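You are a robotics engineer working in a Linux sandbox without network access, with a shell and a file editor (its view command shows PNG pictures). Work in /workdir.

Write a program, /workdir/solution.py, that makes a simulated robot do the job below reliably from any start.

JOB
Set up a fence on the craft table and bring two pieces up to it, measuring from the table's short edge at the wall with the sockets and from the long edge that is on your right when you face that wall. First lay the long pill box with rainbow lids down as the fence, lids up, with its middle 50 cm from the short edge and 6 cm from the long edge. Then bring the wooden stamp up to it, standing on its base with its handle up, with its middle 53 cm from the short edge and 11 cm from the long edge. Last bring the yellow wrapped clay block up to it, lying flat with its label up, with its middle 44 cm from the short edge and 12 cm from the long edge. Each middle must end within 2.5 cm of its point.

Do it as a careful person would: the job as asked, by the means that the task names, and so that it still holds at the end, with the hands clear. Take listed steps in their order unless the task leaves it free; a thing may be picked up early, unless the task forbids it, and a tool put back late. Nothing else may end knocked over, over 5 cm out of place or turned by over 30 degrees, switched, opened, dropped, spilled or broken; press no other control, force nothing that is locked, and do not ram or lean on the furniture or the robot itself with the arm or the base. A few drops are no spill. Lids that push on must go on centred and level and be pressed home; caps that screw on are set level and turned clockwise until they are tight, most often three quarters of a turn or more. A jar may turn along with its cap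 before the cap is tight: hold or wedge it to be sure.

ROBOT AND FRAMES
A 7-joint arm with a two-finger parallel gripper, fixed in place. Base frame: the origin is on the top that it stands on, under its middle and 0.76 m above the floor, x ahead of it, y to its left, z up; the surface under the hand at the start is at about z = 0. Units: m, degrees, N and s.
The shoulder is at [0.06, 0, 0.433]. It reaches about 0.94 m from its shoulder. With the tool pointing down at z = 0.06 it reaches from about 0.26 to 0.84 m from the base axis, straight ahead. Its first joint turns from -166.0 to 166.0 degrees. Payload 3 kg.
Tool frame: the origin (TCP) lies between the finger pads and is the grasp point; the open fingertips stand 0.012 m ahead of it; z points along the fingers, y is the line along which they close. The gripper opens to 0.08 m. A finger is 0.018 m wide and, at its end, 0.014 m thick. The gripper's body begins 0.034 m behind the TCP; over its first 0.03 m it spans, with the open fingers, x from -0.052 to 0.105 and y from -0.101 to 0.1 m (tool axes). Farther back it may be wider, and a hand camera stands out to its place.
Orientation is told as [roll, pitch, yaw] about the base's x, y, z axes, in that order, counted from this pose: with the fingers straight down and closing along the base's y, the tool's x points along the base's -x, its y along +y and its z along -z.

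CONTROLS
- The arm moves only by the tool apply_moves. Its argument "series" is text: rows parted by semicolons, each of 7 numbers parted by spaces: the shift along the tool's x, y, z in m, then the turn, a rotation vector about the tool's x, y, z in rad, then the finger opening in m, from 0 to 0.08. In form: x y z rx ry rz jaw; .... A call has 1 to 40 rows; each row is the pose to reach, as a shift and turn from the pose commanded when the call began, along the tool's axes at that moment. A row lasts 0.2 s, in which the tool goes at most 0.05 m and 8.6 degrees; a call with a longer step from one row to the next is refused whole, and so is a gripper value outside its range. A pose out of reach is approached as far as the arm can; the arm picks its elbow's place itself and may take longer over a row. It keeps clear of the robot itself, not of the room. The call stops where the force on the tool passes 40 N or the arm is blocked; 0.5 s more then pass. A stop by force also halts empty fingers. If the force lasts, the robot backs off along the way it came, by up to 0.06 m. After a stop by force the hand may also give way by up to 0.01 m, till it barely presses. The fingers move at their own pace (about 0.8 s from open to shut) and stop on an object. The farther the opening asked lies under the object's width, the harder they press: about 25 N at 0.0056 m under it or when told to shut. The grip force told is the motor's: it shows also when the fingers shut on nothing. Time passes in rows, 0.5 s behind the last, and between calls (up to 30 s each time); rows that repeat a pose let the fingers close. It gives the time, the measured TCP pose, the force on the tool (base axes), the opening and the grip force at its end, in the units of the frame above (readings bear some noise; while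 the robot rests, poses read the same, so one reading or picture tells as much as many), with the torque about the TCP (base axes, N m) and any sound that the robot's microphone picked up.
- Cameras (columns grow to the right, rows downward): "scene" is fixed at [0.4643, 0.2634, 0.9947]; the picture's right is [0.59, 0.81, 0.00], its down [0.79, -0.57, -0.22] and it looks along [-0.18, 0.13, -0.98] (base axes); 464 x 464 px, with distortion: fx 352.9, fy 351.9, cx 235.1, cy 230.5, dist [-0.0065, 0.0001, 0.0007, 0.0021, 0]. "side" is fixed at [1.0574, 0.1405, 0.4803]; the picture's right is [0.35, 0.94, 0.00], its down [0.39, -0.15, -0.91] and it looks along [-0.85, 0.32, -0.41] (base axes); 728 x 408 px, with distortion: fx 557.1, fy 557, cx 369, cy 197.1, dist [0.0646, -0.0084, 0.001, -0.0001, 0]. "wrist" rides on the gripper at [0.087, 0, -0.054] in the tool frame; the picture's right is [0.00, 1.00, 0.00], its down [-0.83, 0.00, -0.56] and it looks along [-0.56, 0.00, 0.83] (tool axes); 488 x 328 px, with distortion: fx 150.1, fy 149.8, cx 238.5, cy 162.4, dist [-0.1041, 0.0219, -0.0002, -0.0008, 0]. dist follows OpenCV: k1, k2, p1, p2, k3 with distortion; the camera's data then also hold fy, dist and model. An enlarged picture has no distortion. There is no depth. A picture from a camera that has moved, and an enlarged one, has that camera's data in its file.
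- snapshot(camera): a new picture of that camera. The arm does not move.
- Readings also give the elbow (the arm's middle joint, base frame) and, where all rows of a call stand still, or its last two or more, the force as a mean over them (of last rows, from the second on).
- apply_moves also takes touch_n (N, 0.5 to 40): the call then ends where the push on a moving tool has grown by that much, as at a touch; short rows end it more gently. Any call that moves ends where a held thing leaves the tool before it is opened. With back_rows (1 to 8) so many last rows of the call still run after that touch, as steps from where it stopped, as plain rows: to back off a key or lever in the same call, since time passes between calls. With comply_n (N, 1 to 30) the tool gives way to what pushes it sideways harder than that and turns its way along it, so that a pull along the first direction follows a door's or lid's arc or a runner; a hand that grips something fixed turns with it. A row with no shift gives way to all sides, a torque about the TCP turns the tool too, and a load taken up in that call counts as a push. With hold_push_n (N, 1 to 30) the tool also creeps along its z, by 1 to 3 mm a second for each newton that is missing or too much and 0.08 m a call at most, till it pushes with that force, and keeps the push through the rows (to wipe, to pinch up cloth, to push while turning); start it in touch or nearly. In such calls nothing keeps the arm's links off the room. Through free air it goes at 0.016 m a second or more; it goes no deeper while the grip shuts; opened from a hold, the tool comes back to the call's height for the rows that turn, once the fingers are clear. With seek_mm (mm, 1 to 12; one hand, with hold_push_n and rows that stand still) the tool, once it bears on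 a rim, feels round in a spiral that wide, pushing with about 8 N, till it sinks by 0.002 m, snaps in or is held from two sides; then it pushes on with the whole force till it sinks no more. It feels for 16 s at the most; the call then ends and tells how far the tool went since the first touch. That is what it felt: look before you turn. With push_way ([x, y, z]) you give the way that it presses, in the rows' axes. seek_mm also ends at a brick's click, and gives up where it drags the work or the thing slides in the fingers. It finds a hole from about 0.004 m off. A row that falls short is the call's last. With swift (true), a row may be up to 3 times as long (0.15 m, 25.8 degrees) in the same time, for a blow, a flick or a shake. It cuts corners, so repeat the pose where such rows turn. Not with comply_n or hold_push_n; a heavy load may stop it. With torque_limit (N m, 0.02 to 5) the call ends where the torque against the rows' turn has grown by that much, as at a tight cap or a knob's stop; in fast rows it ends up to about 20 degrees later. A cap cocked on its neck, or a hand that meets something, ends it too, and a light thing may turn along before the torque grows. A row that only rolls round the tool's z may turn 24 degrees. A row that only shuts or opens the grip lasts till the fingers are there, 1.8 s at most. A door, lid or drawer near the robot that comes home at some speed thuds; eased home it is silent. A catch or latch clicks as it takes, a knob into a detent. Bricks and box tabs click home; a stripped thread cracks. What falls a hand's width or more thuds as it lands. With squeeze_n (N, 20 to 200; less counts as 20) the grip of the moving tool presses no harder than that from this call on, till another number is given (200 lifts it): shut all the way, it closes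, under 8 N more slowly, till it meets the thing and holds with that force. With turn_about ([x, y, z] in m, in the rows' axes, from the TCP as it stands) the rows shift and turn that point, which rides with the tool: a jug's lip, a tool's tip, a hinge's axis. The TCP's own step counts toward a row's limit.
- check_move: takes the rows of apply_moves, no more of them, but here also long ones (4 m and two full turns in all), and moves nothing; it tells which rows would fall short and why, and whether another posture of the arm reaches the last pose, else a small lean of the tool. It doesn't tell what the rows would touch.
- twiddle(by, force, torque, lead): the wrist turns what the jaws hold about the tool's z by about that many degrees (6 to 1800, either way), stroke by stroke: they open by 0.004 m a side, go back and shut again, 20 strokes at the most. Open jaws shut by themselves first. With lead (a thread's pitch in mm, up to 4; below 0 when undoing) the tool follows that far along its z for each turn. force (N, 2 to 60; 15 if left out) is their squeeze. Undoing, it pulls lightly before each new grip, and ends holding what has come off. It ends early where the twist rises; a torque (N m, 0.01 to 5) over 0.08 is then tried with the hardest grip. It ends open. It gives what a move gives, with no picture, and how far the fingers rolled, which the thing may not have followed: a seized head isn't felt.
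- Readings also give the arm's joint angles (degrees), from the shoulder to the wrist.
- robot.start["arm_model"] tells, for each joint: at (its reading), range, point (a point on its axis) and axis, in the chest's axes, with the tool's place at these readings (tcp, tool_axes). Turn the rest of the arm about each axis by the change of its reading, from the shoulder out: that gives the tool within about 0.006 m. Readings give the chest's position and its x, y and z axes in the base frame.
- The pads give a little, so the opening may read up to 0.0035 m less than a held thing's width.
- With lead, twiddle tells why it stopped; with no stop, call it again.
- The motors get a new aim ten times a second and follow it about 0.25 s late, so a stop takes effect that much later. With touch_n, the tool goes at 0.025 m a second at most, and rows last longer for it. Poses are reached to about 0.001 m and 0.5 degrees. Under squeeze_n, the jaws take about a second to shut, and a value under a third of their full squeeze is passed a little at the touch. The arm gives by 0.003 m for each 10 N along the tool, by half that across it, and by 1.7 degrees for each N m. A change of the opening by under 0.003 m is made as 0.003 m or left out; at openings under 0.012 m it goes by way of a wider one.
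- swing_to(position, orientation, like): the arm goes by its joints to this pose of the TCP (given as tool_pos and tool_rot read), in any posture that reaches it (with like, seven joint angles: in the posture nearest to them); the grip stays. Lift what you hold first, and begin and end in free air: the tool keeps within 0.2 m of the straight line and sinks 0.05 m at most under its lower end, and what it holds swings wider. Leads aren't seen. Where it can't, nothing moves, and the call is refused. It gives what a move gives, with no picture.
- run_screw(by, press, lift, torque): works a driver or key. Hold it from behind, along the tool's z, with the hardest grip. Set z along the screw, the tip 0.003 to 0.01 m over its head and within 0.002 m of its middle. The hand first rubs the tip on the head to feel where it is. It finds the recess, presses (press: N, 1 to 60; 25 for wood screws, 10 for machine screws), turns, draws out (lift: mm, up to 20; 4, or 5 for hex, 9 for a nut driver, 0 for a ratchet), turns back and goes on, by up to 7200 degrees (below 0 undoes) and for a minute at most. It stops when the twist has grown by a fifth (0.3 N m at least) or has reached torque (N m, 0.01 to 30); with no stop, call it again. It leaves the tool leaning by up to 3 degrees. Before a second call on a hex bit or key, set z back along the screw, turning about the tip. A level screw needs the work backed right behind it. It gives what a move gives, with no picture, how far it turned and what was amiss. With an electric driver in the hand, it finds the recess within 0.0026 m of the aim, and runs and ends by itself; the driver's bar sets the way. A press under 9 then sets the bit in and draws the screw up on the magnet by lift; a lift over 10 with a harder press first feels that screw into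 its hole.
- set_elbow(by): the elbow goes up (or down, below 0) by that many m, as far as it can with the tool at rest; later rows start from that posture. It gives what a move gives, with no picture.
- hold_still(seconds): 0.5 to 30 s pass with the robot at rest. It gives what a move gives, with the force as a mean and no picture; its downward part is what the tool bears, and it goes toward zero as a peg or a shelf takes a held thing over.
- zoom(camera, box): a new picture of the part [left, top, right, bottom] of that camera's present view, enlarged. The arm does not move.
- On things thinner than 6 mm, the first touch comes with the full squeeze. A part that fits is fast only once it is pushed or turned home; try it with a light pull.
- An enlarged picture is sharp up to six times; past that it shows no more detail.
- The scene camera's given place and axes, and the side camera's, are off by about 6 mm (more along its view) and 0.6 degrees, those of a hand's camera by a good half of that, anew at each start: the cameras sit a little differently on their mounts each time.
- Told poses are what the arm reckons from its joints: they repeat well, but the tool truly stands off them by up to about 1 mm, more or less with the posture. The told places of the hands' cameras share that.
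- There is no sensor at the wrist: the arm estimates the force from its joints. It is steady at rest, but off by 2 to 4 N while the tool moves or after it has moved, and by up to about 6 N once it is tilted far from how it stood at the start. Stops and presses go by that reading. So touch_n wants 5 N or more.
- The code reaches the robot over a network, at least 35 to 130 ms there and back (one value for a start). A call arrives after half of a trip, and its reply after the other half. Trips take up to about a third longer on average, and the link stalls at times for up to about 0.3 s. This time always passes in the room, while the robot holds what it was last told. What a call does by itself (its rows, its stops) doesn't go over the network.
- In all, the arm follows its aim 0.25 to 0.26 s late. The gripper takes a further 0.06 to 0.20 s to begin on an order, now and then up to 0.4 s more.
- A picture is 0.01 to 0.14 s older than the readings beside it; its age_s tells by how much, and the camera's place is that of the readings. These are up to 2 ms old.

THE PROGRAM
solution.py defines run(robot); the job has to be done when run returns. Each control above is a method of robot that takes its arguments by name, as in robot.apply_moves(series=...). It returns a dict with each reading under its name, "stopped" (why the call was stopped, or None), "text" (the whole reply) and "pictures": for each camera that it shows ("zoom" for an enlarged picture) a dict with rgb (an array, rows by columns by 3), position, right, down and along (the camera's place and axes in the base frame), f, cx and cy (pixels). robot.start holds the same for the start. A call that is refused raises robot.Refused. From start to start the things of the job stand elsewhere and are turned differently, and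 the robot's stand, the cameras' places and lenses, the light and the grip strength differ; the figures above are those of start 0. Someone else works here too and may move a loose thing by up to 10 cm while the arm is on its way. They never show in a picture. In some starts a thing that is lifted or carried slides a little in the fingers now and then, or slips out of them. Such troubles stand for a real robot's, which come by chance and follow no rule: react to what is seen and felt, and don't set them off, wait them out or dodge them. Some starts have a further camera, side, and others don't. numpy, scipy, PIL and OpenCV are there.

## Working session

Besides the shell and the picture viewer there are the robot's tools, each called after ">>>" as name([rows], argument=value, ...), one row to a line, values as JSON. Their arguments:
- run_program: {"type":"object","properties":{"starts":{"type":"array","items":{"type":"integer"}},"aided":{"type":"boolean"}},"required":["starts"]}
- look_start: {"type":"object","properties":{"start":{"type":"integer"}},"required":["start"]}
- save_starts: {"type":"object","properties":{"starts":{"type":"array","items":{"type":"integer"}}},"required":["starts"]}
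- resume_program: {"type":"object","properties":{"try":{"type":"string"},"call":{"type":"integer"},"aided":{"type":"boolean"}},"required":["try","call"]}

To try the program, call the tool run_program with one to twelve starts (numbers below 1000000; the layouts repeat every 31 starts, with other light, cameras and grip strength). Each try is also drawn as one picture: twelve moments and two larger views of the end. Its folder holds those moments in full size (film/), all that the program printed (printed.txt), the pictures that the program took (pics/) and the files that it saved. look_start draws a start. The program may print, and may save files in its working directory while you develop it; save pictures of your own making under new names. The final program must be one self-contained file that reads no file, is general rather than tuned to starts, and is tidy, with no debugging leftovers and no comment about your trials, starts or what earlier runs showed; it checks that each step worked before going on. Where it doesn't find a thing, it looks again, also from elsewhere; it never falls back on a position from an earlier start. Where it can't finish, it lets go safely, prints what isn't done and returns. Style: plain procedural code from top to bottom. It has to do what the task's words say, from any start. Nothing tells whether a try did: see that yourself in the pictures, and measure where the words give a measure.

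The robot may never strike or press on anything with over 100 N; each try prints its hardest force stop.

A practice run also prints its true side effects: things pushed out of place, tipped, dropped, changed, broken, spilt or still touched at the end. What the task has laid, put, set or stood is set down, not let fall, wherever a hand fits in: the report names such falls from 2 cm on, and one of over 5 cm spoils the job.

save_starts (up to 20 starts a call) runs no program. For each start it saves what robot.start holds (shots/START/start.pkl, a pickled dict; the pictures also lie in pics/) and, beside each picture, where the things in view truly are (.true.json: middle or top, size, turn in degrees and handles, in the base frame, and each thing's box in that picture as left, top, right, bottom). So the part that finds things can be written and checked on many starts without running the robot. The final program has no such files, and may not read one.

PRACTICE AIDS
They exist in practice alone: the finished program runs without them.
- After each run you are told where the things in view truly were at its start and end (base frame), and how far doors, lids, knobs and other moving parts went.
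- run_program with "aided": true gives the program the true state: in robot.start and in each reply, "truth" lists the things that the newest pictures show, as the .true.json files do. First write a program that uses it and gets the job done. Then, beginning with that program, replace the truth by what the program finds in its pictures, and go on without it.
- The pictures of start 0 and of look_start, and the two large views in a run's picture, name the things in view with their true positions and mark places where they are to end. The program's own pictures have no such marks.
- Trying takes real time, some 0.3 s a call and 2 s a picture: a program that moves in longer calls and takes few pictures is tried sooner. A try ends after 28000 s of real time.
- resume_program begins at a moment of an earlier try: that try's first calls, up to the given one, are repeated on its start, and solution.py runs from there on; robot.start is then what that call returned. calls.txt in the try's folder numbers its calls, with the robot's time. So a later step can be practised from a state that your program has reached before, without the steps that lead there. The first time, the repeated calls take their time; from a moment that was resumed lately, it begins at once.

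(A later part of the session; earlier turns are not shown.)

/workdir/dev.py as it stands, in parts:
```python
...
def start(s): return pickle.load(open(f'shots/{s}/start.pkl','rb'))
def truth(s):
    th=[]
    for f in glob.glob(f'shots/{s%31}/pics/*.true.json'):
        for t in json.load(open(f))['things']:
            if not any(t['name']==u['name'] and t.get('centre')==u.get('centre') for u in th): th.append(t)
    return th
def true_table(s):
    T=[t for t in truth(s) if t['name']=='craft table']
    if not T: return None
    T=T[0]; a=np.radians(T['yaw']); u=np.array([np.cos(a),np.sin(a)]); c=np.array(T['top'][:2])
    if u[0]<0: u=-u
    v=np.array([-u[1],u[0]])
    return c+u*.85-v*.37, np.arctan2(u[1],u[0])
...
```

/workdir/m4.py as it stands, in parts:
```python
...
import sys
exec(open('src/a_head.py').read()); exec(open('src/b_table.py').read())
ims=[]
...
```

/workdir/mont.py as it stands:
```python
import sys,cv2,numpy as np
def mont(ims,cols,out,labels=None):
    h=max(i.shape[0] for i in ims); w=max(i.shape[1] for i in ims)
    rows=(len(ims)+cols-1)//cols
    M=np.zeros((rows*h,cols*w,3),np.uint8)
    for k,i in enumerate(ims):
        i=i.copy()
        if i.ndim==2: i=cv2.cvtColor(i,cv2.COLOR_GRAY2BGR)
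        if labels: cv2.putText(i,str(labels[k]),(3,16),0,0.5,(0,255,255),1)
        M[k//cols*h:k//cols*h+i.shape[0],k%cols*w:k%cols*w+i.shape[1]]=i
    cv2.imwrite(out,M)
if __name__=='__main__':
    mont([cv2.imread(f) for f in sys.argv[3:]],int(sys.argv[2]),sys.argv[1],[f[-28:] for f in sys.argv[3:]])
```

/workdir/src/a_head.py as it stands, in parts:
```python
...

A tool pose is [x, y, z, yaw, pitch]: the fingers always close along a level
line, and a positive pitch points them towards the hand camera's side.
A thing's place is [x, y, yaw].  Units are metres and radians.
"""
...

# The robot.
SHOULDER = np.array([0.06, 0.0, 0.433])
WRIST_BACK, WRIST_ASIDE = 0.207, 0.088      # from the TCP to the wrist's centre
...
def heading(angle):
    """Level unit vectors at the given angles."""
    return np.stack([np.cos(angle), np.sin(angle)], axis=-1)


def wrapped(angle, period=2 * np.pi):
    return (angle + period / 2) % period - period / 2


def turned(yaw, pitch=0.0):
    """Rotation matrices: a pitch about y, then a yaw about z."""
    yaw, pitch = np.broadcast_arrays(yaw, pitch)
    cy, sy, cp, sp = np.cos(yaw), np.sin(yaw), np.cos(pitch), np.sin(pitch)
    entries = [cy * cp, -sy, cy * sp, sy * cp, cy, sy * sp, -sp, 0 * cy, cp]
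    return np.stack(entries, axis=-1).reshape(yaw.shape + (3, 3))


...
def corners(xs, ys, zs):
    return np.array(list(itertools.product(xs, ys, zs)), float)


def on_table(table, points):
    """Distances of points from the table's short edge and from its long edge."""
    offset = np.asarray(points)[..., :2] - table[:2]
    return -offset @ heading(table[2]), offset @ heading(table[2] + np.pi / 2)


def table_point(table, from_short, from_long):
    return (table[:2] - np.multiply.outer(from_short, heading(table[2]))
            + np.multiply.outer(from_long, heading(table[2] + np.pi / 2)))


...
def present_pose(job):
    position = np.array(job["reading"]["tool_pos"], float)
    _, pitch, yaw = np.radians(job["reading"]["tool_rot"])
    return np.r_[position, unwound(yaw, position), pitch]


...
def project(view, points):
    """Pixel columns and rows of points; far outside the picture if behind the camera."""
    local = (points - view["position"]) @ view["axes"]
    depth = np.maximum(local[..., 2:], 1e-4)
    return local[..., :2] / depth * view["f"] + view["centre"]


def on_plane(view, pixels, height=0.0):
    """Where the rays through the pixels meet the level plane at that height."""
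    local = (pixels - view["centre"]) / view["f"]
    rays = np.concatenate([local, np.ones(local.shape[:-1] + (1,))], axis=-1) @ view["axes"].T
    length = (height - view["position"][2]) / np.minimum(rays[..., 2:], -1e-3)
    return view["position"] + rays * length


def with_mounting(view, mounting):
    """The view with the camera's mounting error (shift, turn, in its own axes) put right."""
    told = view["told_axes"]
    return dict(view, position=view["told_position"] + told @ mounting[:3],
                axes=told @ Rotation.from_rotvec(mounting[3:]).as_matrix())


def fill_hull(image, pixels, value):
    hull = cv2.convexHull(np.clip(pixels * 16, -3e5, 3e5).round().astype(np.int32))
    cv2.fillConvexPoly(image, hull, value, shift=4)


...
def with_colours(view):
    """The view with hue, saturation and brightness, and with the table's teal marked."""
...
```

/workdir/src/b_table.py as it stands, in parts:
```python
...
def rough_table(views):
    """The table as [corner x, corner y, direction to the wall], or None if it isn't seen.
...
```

View /workdir/viz/a.png

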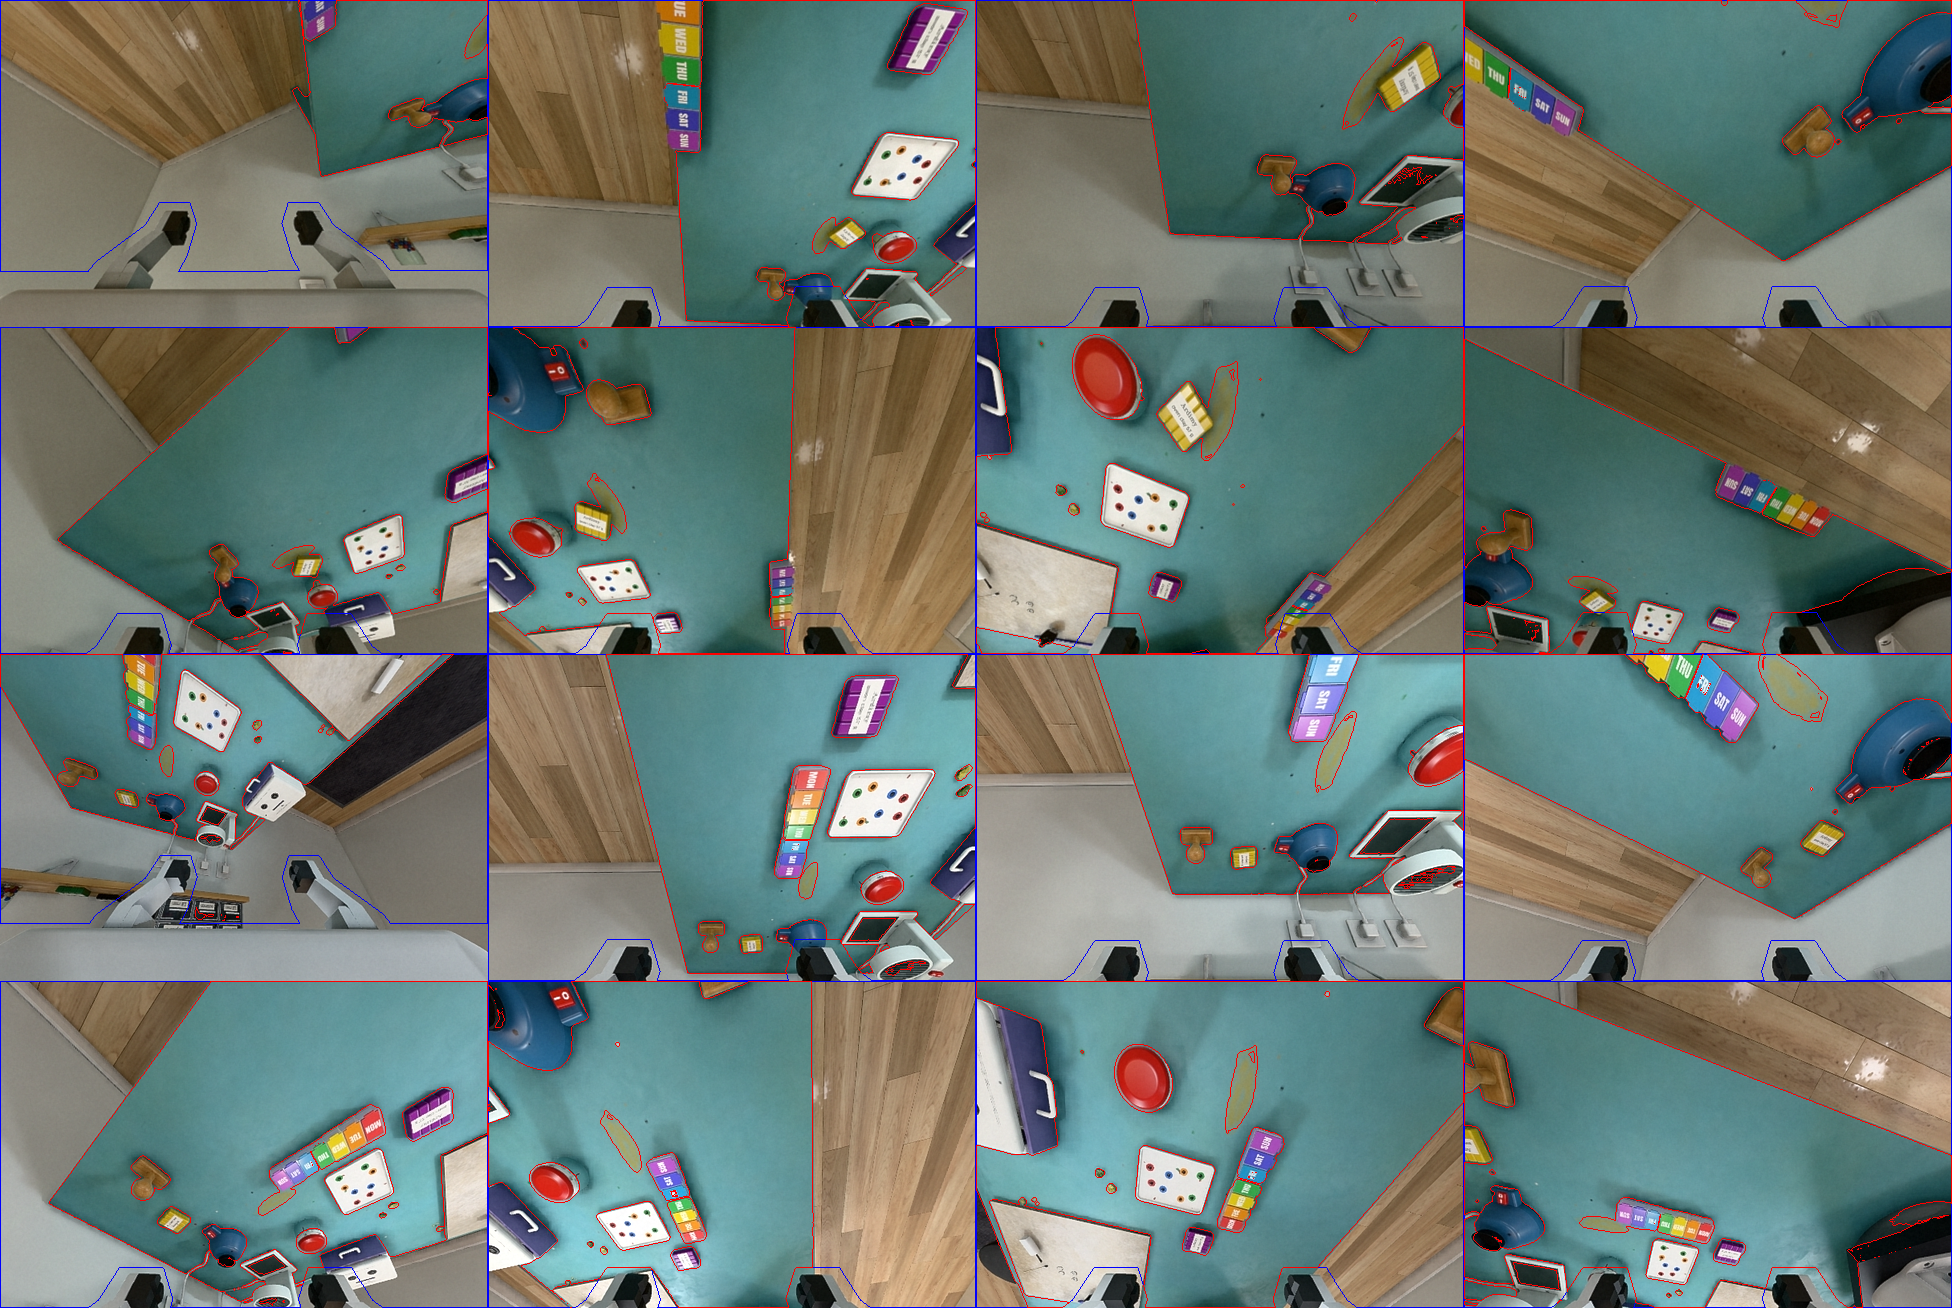

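```bash
cd /workdir; cat >> src/b_table.py <<'E'


def sample(image, pixels):
    """The image's values at the pixels (rows by columns by 2); zero outside it."""
    return cv2.remap(image.astype(np.float32), pixels.astype(np.float32), None, cv2.INTER_LINEAR)


def edge_ends(table, edge):
    """Both ends of the near part of the short edge (0) or of the long edge (1)."""
    spans = (([0.0, 0.0], [0.015, 0.55]), ([0.015, 1.1], [0.0, 0.0]))
    return np.c_[table_point(table, *np.array(spans[edge])), np.zeros(2)]


def edge_pixels(view, table, edge, width):
    """Pixels, finer than whole ones, where the teal ends within width pixels of that edge."""
    points = np.linspace(*edge_ends(table, edge), 220)
    points = points[(points - view["position"]) @ view["axes"][:, 2] > 0.05]
    if len(points) < 10 or min(on_table(table, view["position"])) < 0.02:
        return np.zeros((0, 2))
    pixels = project(view, points)
    along = (pixels[-1] - pixels[0]) / np.linalg.norm(pixels[-1] - pixels[0])
    outward = np.array([-along[1], along[0]])
    beyond = project(view, points[0] + np.r_[0.01 * heading(table[2] - edge * np.pi / 2), 0.0])
    outward *= np.sign((beyond - pixels[0]) @ outward)
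    steps = np.arange(-width - 4.0, width + 4.1, 0.5)
    lines = pixels[:, None] + steps[:, None] * outward
    colour = sample(view["smooth"][..., 1] - view["smooth"][..., 0], lines)
    teal, seen = sample(view["teal"], lines), sample(view["open"], lines)
    drop = colour[:, :-2] - colour[:, 2:]
    found = []
    for row in range(len(lines)):
        peak = 7 + int(drop[row, 7:-7].argmax())
        near = np.arange(peak - 4, peak + 5)
        if (seen[row, peak - 7:peak + 9].min() > 0.99 and teal[row, peak - 7:peak - 3].min() > 0.99
                and teal[row, peak + 6:peak + 9].max() < 0.01 and drop[row, peak] > 0.01):
            weights = np.maximum(drop[row, near] - 0.3 * drop[row, peak], 0.0)
            found.append(pixels[row] + outward * np.average(steps[near + 1], weights=weights))
    return np.array(found).reshape(-1, 2)


def edge_misses(view, table, edge, pixels):
    """Distances in pixels from where that edge should show."""
    ends = (edge_ends(table, edge) - view["position"]) @ view["axes"]
    line = np.cross(ends[0], ends[1])
    return ((pixels - view["centre"]) @ line[:2] + view["f"] * line[2]) / np.hypot(*line[:2])


def fine_table(views, table):
    """Fit the table's edges and the camera's mounting to all views; None if they don't agree."""
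    values = np.r_[table, np.zeros(6)]
    mounting_spread = np.repeat([0.0025, 0.0045], 3)
    for width in (20, 6, 3):
        marks = [(view, edge, edge_pixels(with_mounting(view, values[3:]), values[:3], edge, width))
                 for view in views for edge in (0, 1)]
        marks = [mark for mark in marks if len(mark[2]) >= 12]
        if {edge for _, edge, _ in marks} != {0, 1}:
            return None

        def misses(guess):
            return [edge_misses(with_mounting(view, guess[3:]), guess[:3], edge, pixels)
                    for view, edge, pixels in marks]

        def residuals(guess):
            soft = [np.sign(miss) * np.sqrt(np.log1p((miss / (width / 6)) ** 2) * 6 / len(miss))
                    for miss in misses(guess)]
            return np.concatenate(soft + [guess[3:] / mounting_spread])

        values = optimize.least_squares(residuals, values, x_scale=0.005).x
    if np.median(abs(np.concatenate(misses(values)))) > 1.0:
        return None
    return values[:3], values[3:]
E
cat > m5.py <<'E'
from dev import *
import sys,time
exec(open('src/a_head.py').read()); exec(open('src/b_table.py').read())
ims=[]
for s in (1,6,17):
    t,n0,V=pickle.load(open(f'runs/006_start{s}/survey.pkl','rb'))
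    V=[with_colours(with_mounting(v,np.zeros(6))) for v in V]
    C,a=true_table(s); T=np.r_[C,a]
    r=rough_table(V[1:3]); print('rough',(r-T).round(3),(rough_table(V[1:])-T).round(3))
    t0=time.time(); t,m=fine_table(V,r); 
    g=table_point(t,.5,.06); print(s,(np.array(on_table(T,g))-[.5,.06]).round(4),np.degrees(t[2]-a).round(2),m.round(4),time.time()-t0)
    V=[with_mounting(v,m) for v in V]
    print([np.median(edge_misses(v,t,e,edge_pixels(v,t,e,3))).round(1) for v in V for e in (0,1) if len(edge_pixels(v,t,e,3))>10])
    U,W=np.meshgrid(np.arange(0,1.15,.002),np.arange(-.05,.62,.002))
    P=np.concatenate([table_point(t,U,W),np.full(U.shape+(1,),.008)],-1)
    G=[];OK=[]
    for v in V:
        px=project(v,P); g=sample(v['smooth'].mean(-1),px); ok=sample(v['open'],px)>.99
        g=np.log(g+.02); G.append(cv2.GaussianBlur(g,(0,0),1)-cv2.GaussianBlur(g,(0,0),4)); OK.append(ndimage.binary_erosion(ok,iterations=8))
    best=np.zeros(U.shape)
    B=lambda x:cv2.blur(x,(15,15))
    for i in range(len(V)):
        for j in range(i):
            if np.linalg.norm(V[i]['position']-V[j]['position'])>.1:
                best=np.maximum(best,np.where(OK[i]&OK[j],B(G[i]*G[j])/np.sqrt(B(G[i]**2)*B(G[j]**2)+1e-12),0))
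    ims+=[(sample(V[6]['smooth'],project(V[6],P))[...,::-1]*255).astype('u1'),(np.clip(best*2-1,0,1)*255).astype('u1')]
mont(ims,2,'viz/a.png')
E
python3 m5.py | sed 's/np.float64//g'
```

```text
rough [-0.007 -0.     0.   ] [-0.005  0.002  0.   ]
1 [0.0015 0.0011] 0.02 [ 0.0028 -0.0004 -0.0005 -0.0038  0.0008 -0.0001] 0.44498491287231445
[(-0.3), (-0.0), (-0.1), (-0.1), (-0.0), (0.1), (-0.0), (-0.0), (0.0), (-0.0), (-0.0)]
rough [-0.01   0.017 -0.   ] [-0.01   0.016 -0.   ]
6 [0.0014 0.0004] -0.15 [ 0.0006  0.0038 -0.0048 -0.0088 -0.0003 -0.0052] 0.5749750137329102
[(-0.2), (0.0), (0.0), (-0.2), (-0.1), (-0.1), (0.2), (0.0), (-0.0), (-0.0), (-0.1), (0.2), (0.0)]
rough [-0.01  -0.004  0.   ] [-0.007 -0.004  0.   ]
17 [0.0016 0.0011] -0.06 [-0.0013  0.0015  0.0009 -0.0036  0.0009 -0.0002] 0.30506062507629395
[(0.1), (-0.0), (-0.2), (0.0), (0.0), (-0.0), (-0.1), (0.1)]
```

View /workdir/viz/a.png

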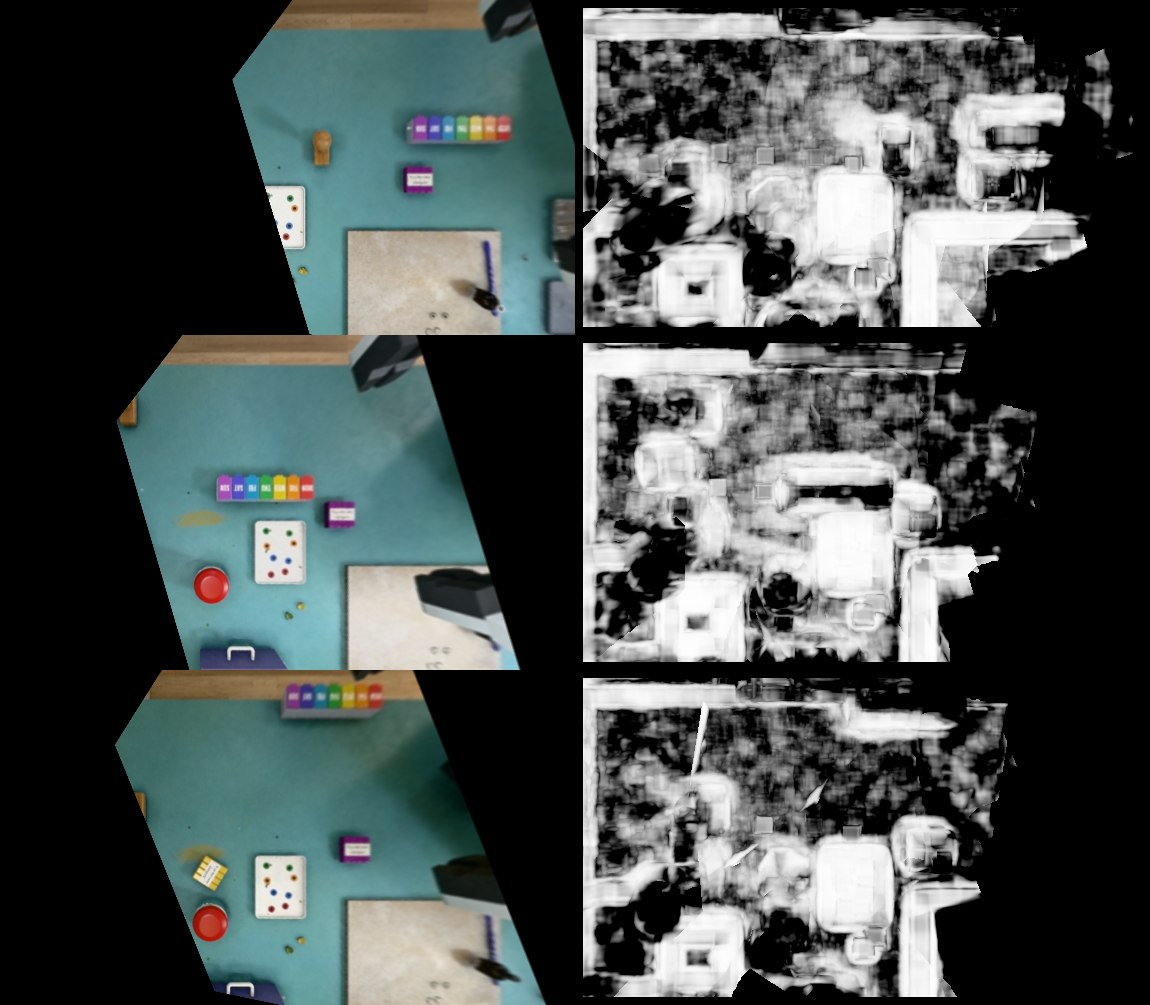

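```bash
cd /workdir; cat > m6.py <<'E'
from dev import *
R={}
for s in range(20):
  st=start(s); th=truth(s)
  for k in ('side','wrist','scene'):
    c=st['pictures'][k]; h=cv2.cvtColor(cv2.GaussianBlur(c['rgb'],(0,0),.7).astype('f4')/255,cv2.COLOR_RGB2HSV)
    m=(abs(h[...,0]-175)<32)&(h[...,1]>.2); T=np.median(h[m],0)
    seen=set()
    for t in json.load(open(f'shots/{s}/pics/000_{k}.true.json'))['things']:
        if 'box' not in t: continue
        l,tp,r,b=t['box']; p=h[tp:b,l:r].reshape(-1,3)
        if t['name']=='rubber stamp': q=p[(p[:,0]<70)&(p[:,1]>.3)]; n='stamp'
        elif t['name']=='wrapped clay block': q=p[(p[:,0]<80)&(p[:,0]>25)&(p[:,1]>.4)]; n='clay'
        elif t['name'].endswith('day lid') and k!='wrist':
            p=h[(3*tp+b)//4:(tp+3*b)//4+1,(3*l+r)//4:(l+3*r)//4+1].reshape(-1,3); q=p[p[:,1]>=np.median(p[:,1])].copy(); n=t['name'][:3]; q[:,0]=np.where(q[:,0]>330,q[:,0]-360,q[:,0])
        else: continue
        if len(q)>20 and (n!='clay' or len(q)>.25*len(p)): R.setdefault(n,[]).append(np.r_[np.percentile(q[:,0],[10,50,90]),np.percentile(q[:,1],[10,50,90]),np.median(q[:,2])/T[2],T[0],T[1]])
np.set_printoptions(precision=2,suppress=True,linewidth=150)
for n,v in R.items():
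    v=np.array(v); print(n,len(v))
    if n in('stamp','clay'): print(np.percentile(v,[0,10,50,90,100],axis=0)); print(np.corrcoef(v[:,1],v[:,7])[0,1])
    else: print(np.percentile(v[:,1],[3,25,50,75,97]),np.percentile(v[:,4],[3,50,97]))
E
python3 m6.py
```

```text
stamp 59
[[ 27.24  30.59  35.08   0.35   0.54   0.63   0.7  159.23   0.27]
 [ 30.49  33.11  38.22   0.39   0.56   0.67   0.83 171.58   0.32]
 [ 33.14  35.92  41.69   0.44   0.65   0.77   1.   178.54   0.39]
 [ 35.43  38.42  47.18   0.49   0.74   0.87   1.15 185.36   0.45]
 [ 36.8   40.95  54.32   0.54   0.8    0.94   1.23 187.2    0.5 ]]
0.08304612604774086
clay 57
[[ 36.36  43.78  49.66   0.42   0.5    0.58   0.77 159.23   0.27]
 [ 41.94  46.96  54.89   0.43   0.6    0.76   1.07 171.43   0.32]
 [ 46.91  49.63  60.72   0.48   0.71   0.87   1.4  178.54   0.39]
 [ 49.17  53.18  67.35   0.53   0.81   0.96   1.61 185.38   0.45]
 [ 51.43  54.26  70.09   0.57   0.84   0.97   1.8  187.2    0.5 ]]
0.4398273855056592
sun 24
[282.05 288.23 293.17 302.32 308.87] [0.3  0.52 0.66]
sat 22
[230.72 238.41 241.25 244.14 248.14] [0.4  0.56 0.69]
fri 19
[192.79 196.26 197.78 198.84 201.63] [0.45 0.67 0.82]
thu 19
[115.19 119.04 122.67 129.4  149.75] [0.36 0.59 0.74]
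wed 18
[47.09 47.99 50.36 51.89 54.51] [0.43 0.79 0.93]
tue 18
[27.11 30.97 31.86 33.19 34.53] [0.62 0.84 0.92]
mon 18
[ 0.85  3.22  3.83  5.   10.4 ] [0.63 0.79 0.87]
```

```bash
cd /workdir; cat > src/c_things.py <<'E'


# ---------------------------------------------------------------- the things

def rings(*profile):
    """Points on level circles about the z axis, each given as (radius, z)."""
    circle = heading(np.linspace(0, 2 * np.pi, 12, endpoint=False))
    return np.vstack([np.c_[radius * circle, np.full(12, z)] for radius, z in profile])


# Each thing about its own middle.  "looks" are coloured convex patches, painted in
# order; "solids" are boxes (middle, half sizes) with edges rounded by a radius.
SHAPES = {
    BOX: {
        "middle": 0.011, "width": 0.042, "turn_period": 2 * np.pi,
        "looks": [("lid %d" % lid, corners((lid * 0.026 - 0.0908, lid * 0.026 - 0.0652),
                                           (-0.0212, 0.0198), (0.014,))) for lid in range(7)],
        "solids": [((0, -0.002, 0.002), (0.092, 0.023, 0.013), 0.001)]},
    STAMP: {
        "middle": 0.039, "width": 0.030, "turn_period": np.pi,
        "looks": [("wood", corners((-0.0155, 0.0155), (-0.0305, 0.0305), (-0.035, -0.02))),
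                  ("wood", rings((0.0085, -0.02), (0.0072, -0.006))),
                  ("wood", rings((0.0072, -0.006), (0.014, 0.014), (0.0155, 0.023),
                                 (0.0138, 0.031), (0.008, 0.037), (0.001, 0.039)))],
        "solids": [((0, 0, -0.029), (0.016, 0.031, 0.01), 0.001),
                   ((0, 0, -0.005), (0.009, 0.009, 0.02), 0.008),
                   ((0, 0, 0.02), (0.0155, 0.0155, 0.019), 0.015)]},
    CLAY: {
        "middle": 0.0075, "width": 0.052, "turn_period": np.pi,
        "looks": [("yellow", corners((-0.0255, 0.0255), (-0.0255, 0.0255), (-0.006, 0.0065))),
                  ("label", corners((-0.022, 0.022), (-0.0115, 0.0115), (0.0078,)))],
        "solids": [((0, 0, 0), (0.026, 0.026, 0.0075), 0.002)]},
}
LID_HUES = ((3, 14), (31, 11), (51, 11), (125, 28), (200, 12), (241, 18), (293, 24))
LYING_HEIGHT = 0.016


def placed(points, pose):
    return points @ turned(pose[3], pose[4]).T + pose[:3]


def solid_corners(solid, margin=0.0):
    return np.array(solid[0]) + corners(*[(-half - margin, half + margin) for half in solid[1]])


def over_table(view, table):
    """Which pixels look at the table top rather than past it."""
    rows, columns = np.indices(view["open"].shape)
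    ground = on_plane(view, np.stack([columns, rows], axis=-1))
    from_short, from_long = on_table(table, ground)
    return (from_short > 0.003) & (from_long > 0.003) & (from_short < 1.6) & (from_long < 0.7)


def colour_evidence(view, table):
    """For each colour of the things: +1 where a pixel has it, -1 where it has another."""
    hue, saturation = view["hue"], view["saturation"]
    lit = ~view["teal"] & (view["value"] > 0.25 * view["table_value"])
    pale = lit & (saturation < 0.3)
    beyond = ~over_table(view, table)

    def match(centre, spread, least):
        degree = np.clip((spread - abs(wrapped(hue - centre, 360.0))) / 4 + 0.5, 0, 1)
        return degree * lit * np.clip((saturation - least) / 0.12 + 0.5, 0, 1)

    evidence = {"wood": np.maximum(2 * match(33, 13, 0.42) - 1, np.where(pale, -0.3, -1.0)),
                "yellow": np.maximum(2 * match(52, 12, 0.48) - 1, np.where(pale, -0.5, -1.0)),
                "label": np.where(pale, 1.0, -1.0)}
    for lid, (centre, spread) in enumerate(LID_HUES):
        evidence["lid %d" % lid] = np.maximum(2 * match(centre, spread, 0.2) - 1,
                                              np.where(pale, -0.1, -1.0))
    like_floor = beyond & (match(33, 18, 0.25) > 0)
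    for colour in evidence:
        hidden = ~view["open"] | (like_floor & (colour in ("wood", "yellow")))
        evidence[colour] = np.where(hidden, 0.0, evidence[colour]).astype(np.float32)
    return evidence


def agreement(view, evidence, name, pose):
    """The evidence under a thing at that pose: its sum, the part in sight, the whole area."""
    looks = SHAPES[name]["looks"]
    patches = [project(view, placed(points, pose)) for _, points in looks]
    low = np.floor(np.vstack(patches).min(axis=0)).astype(int)
    high = np.ceil(np.vstack(patches).max(axis=0)).astype(int) + 1
    if (high - low).max() > 1500:
        return 0.0, 0.0, 1.0
    painted = np.zeros((high - low)[::-1], np.uint8)
    for number, patch in enumerate(patches, 1):
        fill_hull(painted, patch - low, number)
    area = max(np.count_nonzero(painted), 1)
    left, top = np.maximum(low, 0)
    right, bottom = np.minimum(high, view["open"].shape[::-1])
    if right <= left or bottom <= top:
        return 0.0, 0.0, area
    painted = painted[top - low[1]:bottom - low[1], left - low[0]:right - low[0]]
    values = np.concatenate([evidence[colour][top:bottom, left:right][painted == number]
                             for number, (colour, _) in enumerate(looks, 1)])
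    return float(values.sum()), np.count_nonzero(values), area


def refine(view, evidence, name, pose, freedoms):
    """Shift a pose along the rows of freedoms till the thing covers its colours best."""
    best = agreement(view, evidence, name, pose)[0]
    count = len(freedoms)
    ways = np.array([way for way in itertools.product((-1, 0, 1), repeat=count)
                     if 0 < np.count_nonzero(way) <= 2]) @ freedoms
    for scale in (1.0, 0.5, 0.25, 0.12):
        for _ in range(8):
            scores = [agreement(view, evidence, name, pose + scale * way)[0] for way in ways]
            if max(scores) <= best:
                break
            best, pose = max(scores), pose + scale * ways[int(np.argmax(scores))]
    total, in_sight, area = agreement(view, evidence, name, pose)
    return {"pose": pose, "fit": total / max(in_sight, 1), "in_sight": in_sight / area,
            "pixels": total}


def table_freedoms(name):
    return np.array([[0.004, 0, 0, 0, 0], [0, 0.004, 0, 0, 0],
                     [0, 0, 0, 0.05 if name == BOX else 0.14, 0]])


def blob_middles(view, evidence, height, least, most):
    """Places on a level plane of the patches of a colour with an area between those given."""
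    mask = cv2.morphologyEx((evidence > 0.3).astype(np.uint8), cv2.MORPH_CLOSE, np.ones((3, 3)))
    _, _, stats, middles = cv2.connectedComponentsWithStats(mask)
    places = on_plane(view, middles[1:], height)
    depths = (places - view["position"]) @ view["axes"][:, 2]
    areas = stats[1:, cv2.CC_STAT_AREA] * (depths / view["f"]) ** 2
    order = [index for index in np.argsort(-areas) if least < areas[index] < most]
    return places[order[:6], :2]


def first_guesses(view, evidence, name):
    """Poses worth trying for a thing, from the patches of its colours."""
    middle = SHAPES[name]["middle"]
    yaws = np.linspace(0, 2 * np.pi, 24, endpoint=False)
    if name == BOX:
        return [np.r_[place - (lid - 3) * 0.026 * heading(yaw), middle, yaw, 0.0]
                for lid in (0, 3, 5, 6)
                for place in blob_middles(view, evidence["lid %d" % lid], 0.025, 1e-4, 4e-3)[:3]
                for yaw in yaws]
    if name == CLAY:
        return [np.r_[place + shift * heading(yaw + np.pi / 2), middle, yaw, 0.0]
                for place in blob_middles(view, evidence["yellow"], 0.012, 1.5e-4, 9e-3)
                for yaw in yaws[:12] for shift in (-0.018, 0.0, 0.018)]
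    standing = [np.r_[place, middle, yaw, 0.0] for height in (0.02, 0.035, 0.05)
                for place in blob_middles(view, evidence["wood"], height, 3e-4, 2e-2)
                for yaw in yaws[:12:2]]
    lying = [np.r_[place + 0.005 * heading(yaw), LYING_HEIGHT, yaw, np.pi / 2]
             for place in blob_middles(view, evidence["wood"], LYING_HEIGHT, 3e-4, 2e-2)
             for yaw in yaws]
    return standing + lying


def convincing(sighting):
    return sighting["fit"] > 0.5 and sighting["in_sight"] > 0.5 and sighting["pixels"] > 60


def find(view, evidence, name, table):
    """The best sighting of a thing anywhere in a view, or None."""
    guesses = first_guesses(view, evidence, name)
    sightings = []
    for pitch in {guess[4] for guess in guesses}:
        alike = [guess for guess in guesses if guess[4] == pitch]
        alike.sort(key=lambda guess: -agreement(view, evidence, name, guess)[0])
        sightings += [refine(view, evidence, name, guess, table_freedoms(name))
                      for guess in alike[:3]]
    sightings = [sighting for sighting in sightings if convincing(sighting)
                 and min(on_table(table, sighting["pose"])) > -0.01
                 and on_table(table, sighting["pose"])[1] < 0.6]
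    return max(sightings, key=lambda sighting: sighting["pixels"] * sighting["fit"], default=None)


def silhouette(view, name, pose, margin):
    mask = np.zeros(view["open"].shape, np.uint8)
    for solid in SHAPES[name]["solids"]:
        points = placed(solid_corners(solid, margin), pose)
        if ((points - view["position"]) @ view["axes"][:, 2]).min() > 0.005:
            fill_hull(mask, project(view, points), 1)
    return mask > 0


def sightings_in(view, table):
    """All of the three things that show in a view; none is found inside another."""
    evidence = colour_evidence(view, table)
    sightings = {}
    for name in (BOX, CLAY, STAMP):
        sighting = find(view, evidence, name, table)
        if sighting:
            sightings[name] = sighting
            taken = silhouette(view, name, sighting["pose"], 0.0)
            for colour in ("wood", "yellow") if name == BOX else ("wood",):
                evidence[colour][taken] = 0.0
    return sightings
E
python3 - <<'E'
s=open('src/a_head.py').read()
s=s.replace('''A tool pose is [x, y, z, yaw, pitch]: the fingers always close along a level
line, and a positive pitch points them towards the hand camera's side.
A thing's place is [x, y, yaw].  Units are metres and radians.''','''A pose is [x, y, z, yaw, pitch], of the TCP or of a thing's middle.  The fingers
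always close along a level line, and a positive pitch points them towards the
hand camera's side.  Units are metres and radians.''')
s=s.replace('''# The robot.
''','''# The job, in its order: distances from the table's short edge and from its long edge.
BOX, STAMP, CLAY = "pill box", "stamp", "yellow clay block"
GOALS = {BOX: (0.50, 0.06), STAMP: (0.53, 0.11), CLAY: (0.44, 0.12)}
TOLERANCE = 0.025

# The robot.
''')
open('src/a_head.py','w').write(s)
E
cat > m7.py <<'E'
from dev import *
import sys,time
for f in ('a_head','b_table','c_things'): exec(open(f'src/{f}.py').read())
for s in (1,6,17):
    t,n0,V=pickle.load(open(f'runs/006_start{s}/survey.pkl','rb'))
    V=[with_colours(with_mounting(v,np.zeros(6))) for v in V]
    t,m=fine_table(V,rough_table(V[1:3])); V=[with_mounting(v,m) for v in V]
    th=truth(s); t0=time.time()
    for i,v in enumerate(V):
        o=[]
        for n,g in sightings_in(v,t).items():
            T=min([x for x in th if x['name']=={BOX:'pill box',STAMP:'rubber stamp',CLAY:'wrapped clay block'}[n]],key=lambda x:np.hypot(*(g['pose'][:2]-x['centre'][:2])))
            o.append('%s e(%.0f,%.0f,%.0f) p%.0f f%.2f v%.2f n%d'%(n[:5],*(1e3*(g['pose'][:2]-T['centre'][:2])),wrapped(np.degrees(g['pose'][3])-T['yaw']+(90 if n==STAMP else 0),180),g['pose'][4],g['fit'],g['in_sight'],g['pixels']))
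        print(s,i,' | '.join(o))
    print(time.time()-t0)
E
python3 m7.py
```

```text
1 0 
1 1 pill  e(1,1,0) p0 f0.82 v0.58 n4001 | stamp e(2,2,-10) p0 f0.56 v1.00 n421
1 2 yello e(3,0,-1) p0 f0.68 v1.00 n570
1 3 yello e(1,0,1) p0 f0.78 v1.00 n2281
1 4 yello e(0,1,8) p0 f0.52 v1.00 n200 | stamp e(-1,3,5) p0 f0.66 v1.00 n715
1 5 yello e(-0,1,1) p0 f0.75 v1.00 n1397 | stamp e(-4,3,12) p0 f0.51 v1.00 n375
1 6 pill  e(0,0,1) p0 f0.72 v1.00 n928 | stamp e(-1,0,-2) p0 f0.73 v1.00 n896
1 7 pill  e(0,-0,-1) p0 f0.77 v1.00 n1285 | yello e(4,2,-1) p0 f0.75 v0.91 n536 | stamp e(2,5,-11) p0 f0.60 v1.00 n535
7.086743593215942
6 0 pill  e(2,-0,-0) p0 f0.80 v0.80 n1772 | stamp e(1,-3,5) p0 f0.59 v1.00 n346
6 1 pill  e(2,-2,-0) p0 f0.73 v1.00 n2027 | yello e(4,-4,-3) p0 f0.67 v1.00 n187 | stamp e(-1,1,-1) p0 f0.56 v1.00 n273
6 2 yello e(2,-3,-0) p0 f0.68 v1.00 n282 | stamp e(15,-20,-6) p2 f0.71 v1.00 n484
6 3 pill  e(0,-3,1) p0 f0.75 v0.51 n3697 | yello e(2,-3,-2) p0 f0.74 v1.00 n594 | stamp e(1,-3,7) p0 f0.66 v1.00 n461
6 4 pill  e(1,-1,-1) p0 f0.78 v1.00 n2026 | yello e(1,-2,2) p0 f0.69 v1.00 n300 | stamp e(19,-13,10) p2 f0.74 v1.00 n682
6 5 pill  e(-1,-2,-0) p0 f0.73 v1.00 n1393
6 6 pill  e(1,-1,0) p0 f0.79 v1.00 n1992
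6 7 pill  e(0,-2,-1) p0 f0.79 v1.00 n1372 | stamp e(0,-1,0) p0 f0.73 v0.72 n1656
7.731220960617065
17 0 stamp e(0,-1,-16) p0 f0.65 v1.00 n422
17 1 pill  e(-1,3,0) p0 f0.84 v0.68 n4357 | yello e(-0,2,0) p0 f0.73 v1.00 n443 | stamp e(1,3,-18) p0 f0.60 v1.00 n307
17 2 yello e(0,1,-0) p0 f0.81 v1.00 n1844 | stamp e(1,2,-8) p0 f0.69 v1.00 n654
17 3 pill  e(-0,2,0) p0 f0.79 v0.56 n2898 | stamp e(1,1,-1) p0 f0.77 v1.00 n1196
17 4 yello e(-0,-0,1) p0 f0.65 v1.00 n323 | stamp e(-2,4,-13) p0 f0.64 v1.00 n380
17 5 pill  e(-1,1,-1) p0 f0.67 v1.00 n793 | yello e(0,-2,0) p0 f0.67 v1.00 n670 | stamp e(-1,-0,-6) p0 f0.78 v1.00 n1516
17 6 pill  e(-2,2,-1) p0 f0.71 v0.76 n633 | yello e(-0,-3,-1) p0 f0.59 v1.00 n1186
17 7 pill  e(-1,0,0) p0 f0.79 v1.00 n2627 | yello e(-1,1,1) p0 f0.66 v0.99 n354 | stamp e(-2,2,-13) p0 f0.74 v1.00 n1050
7.084338903427124
```

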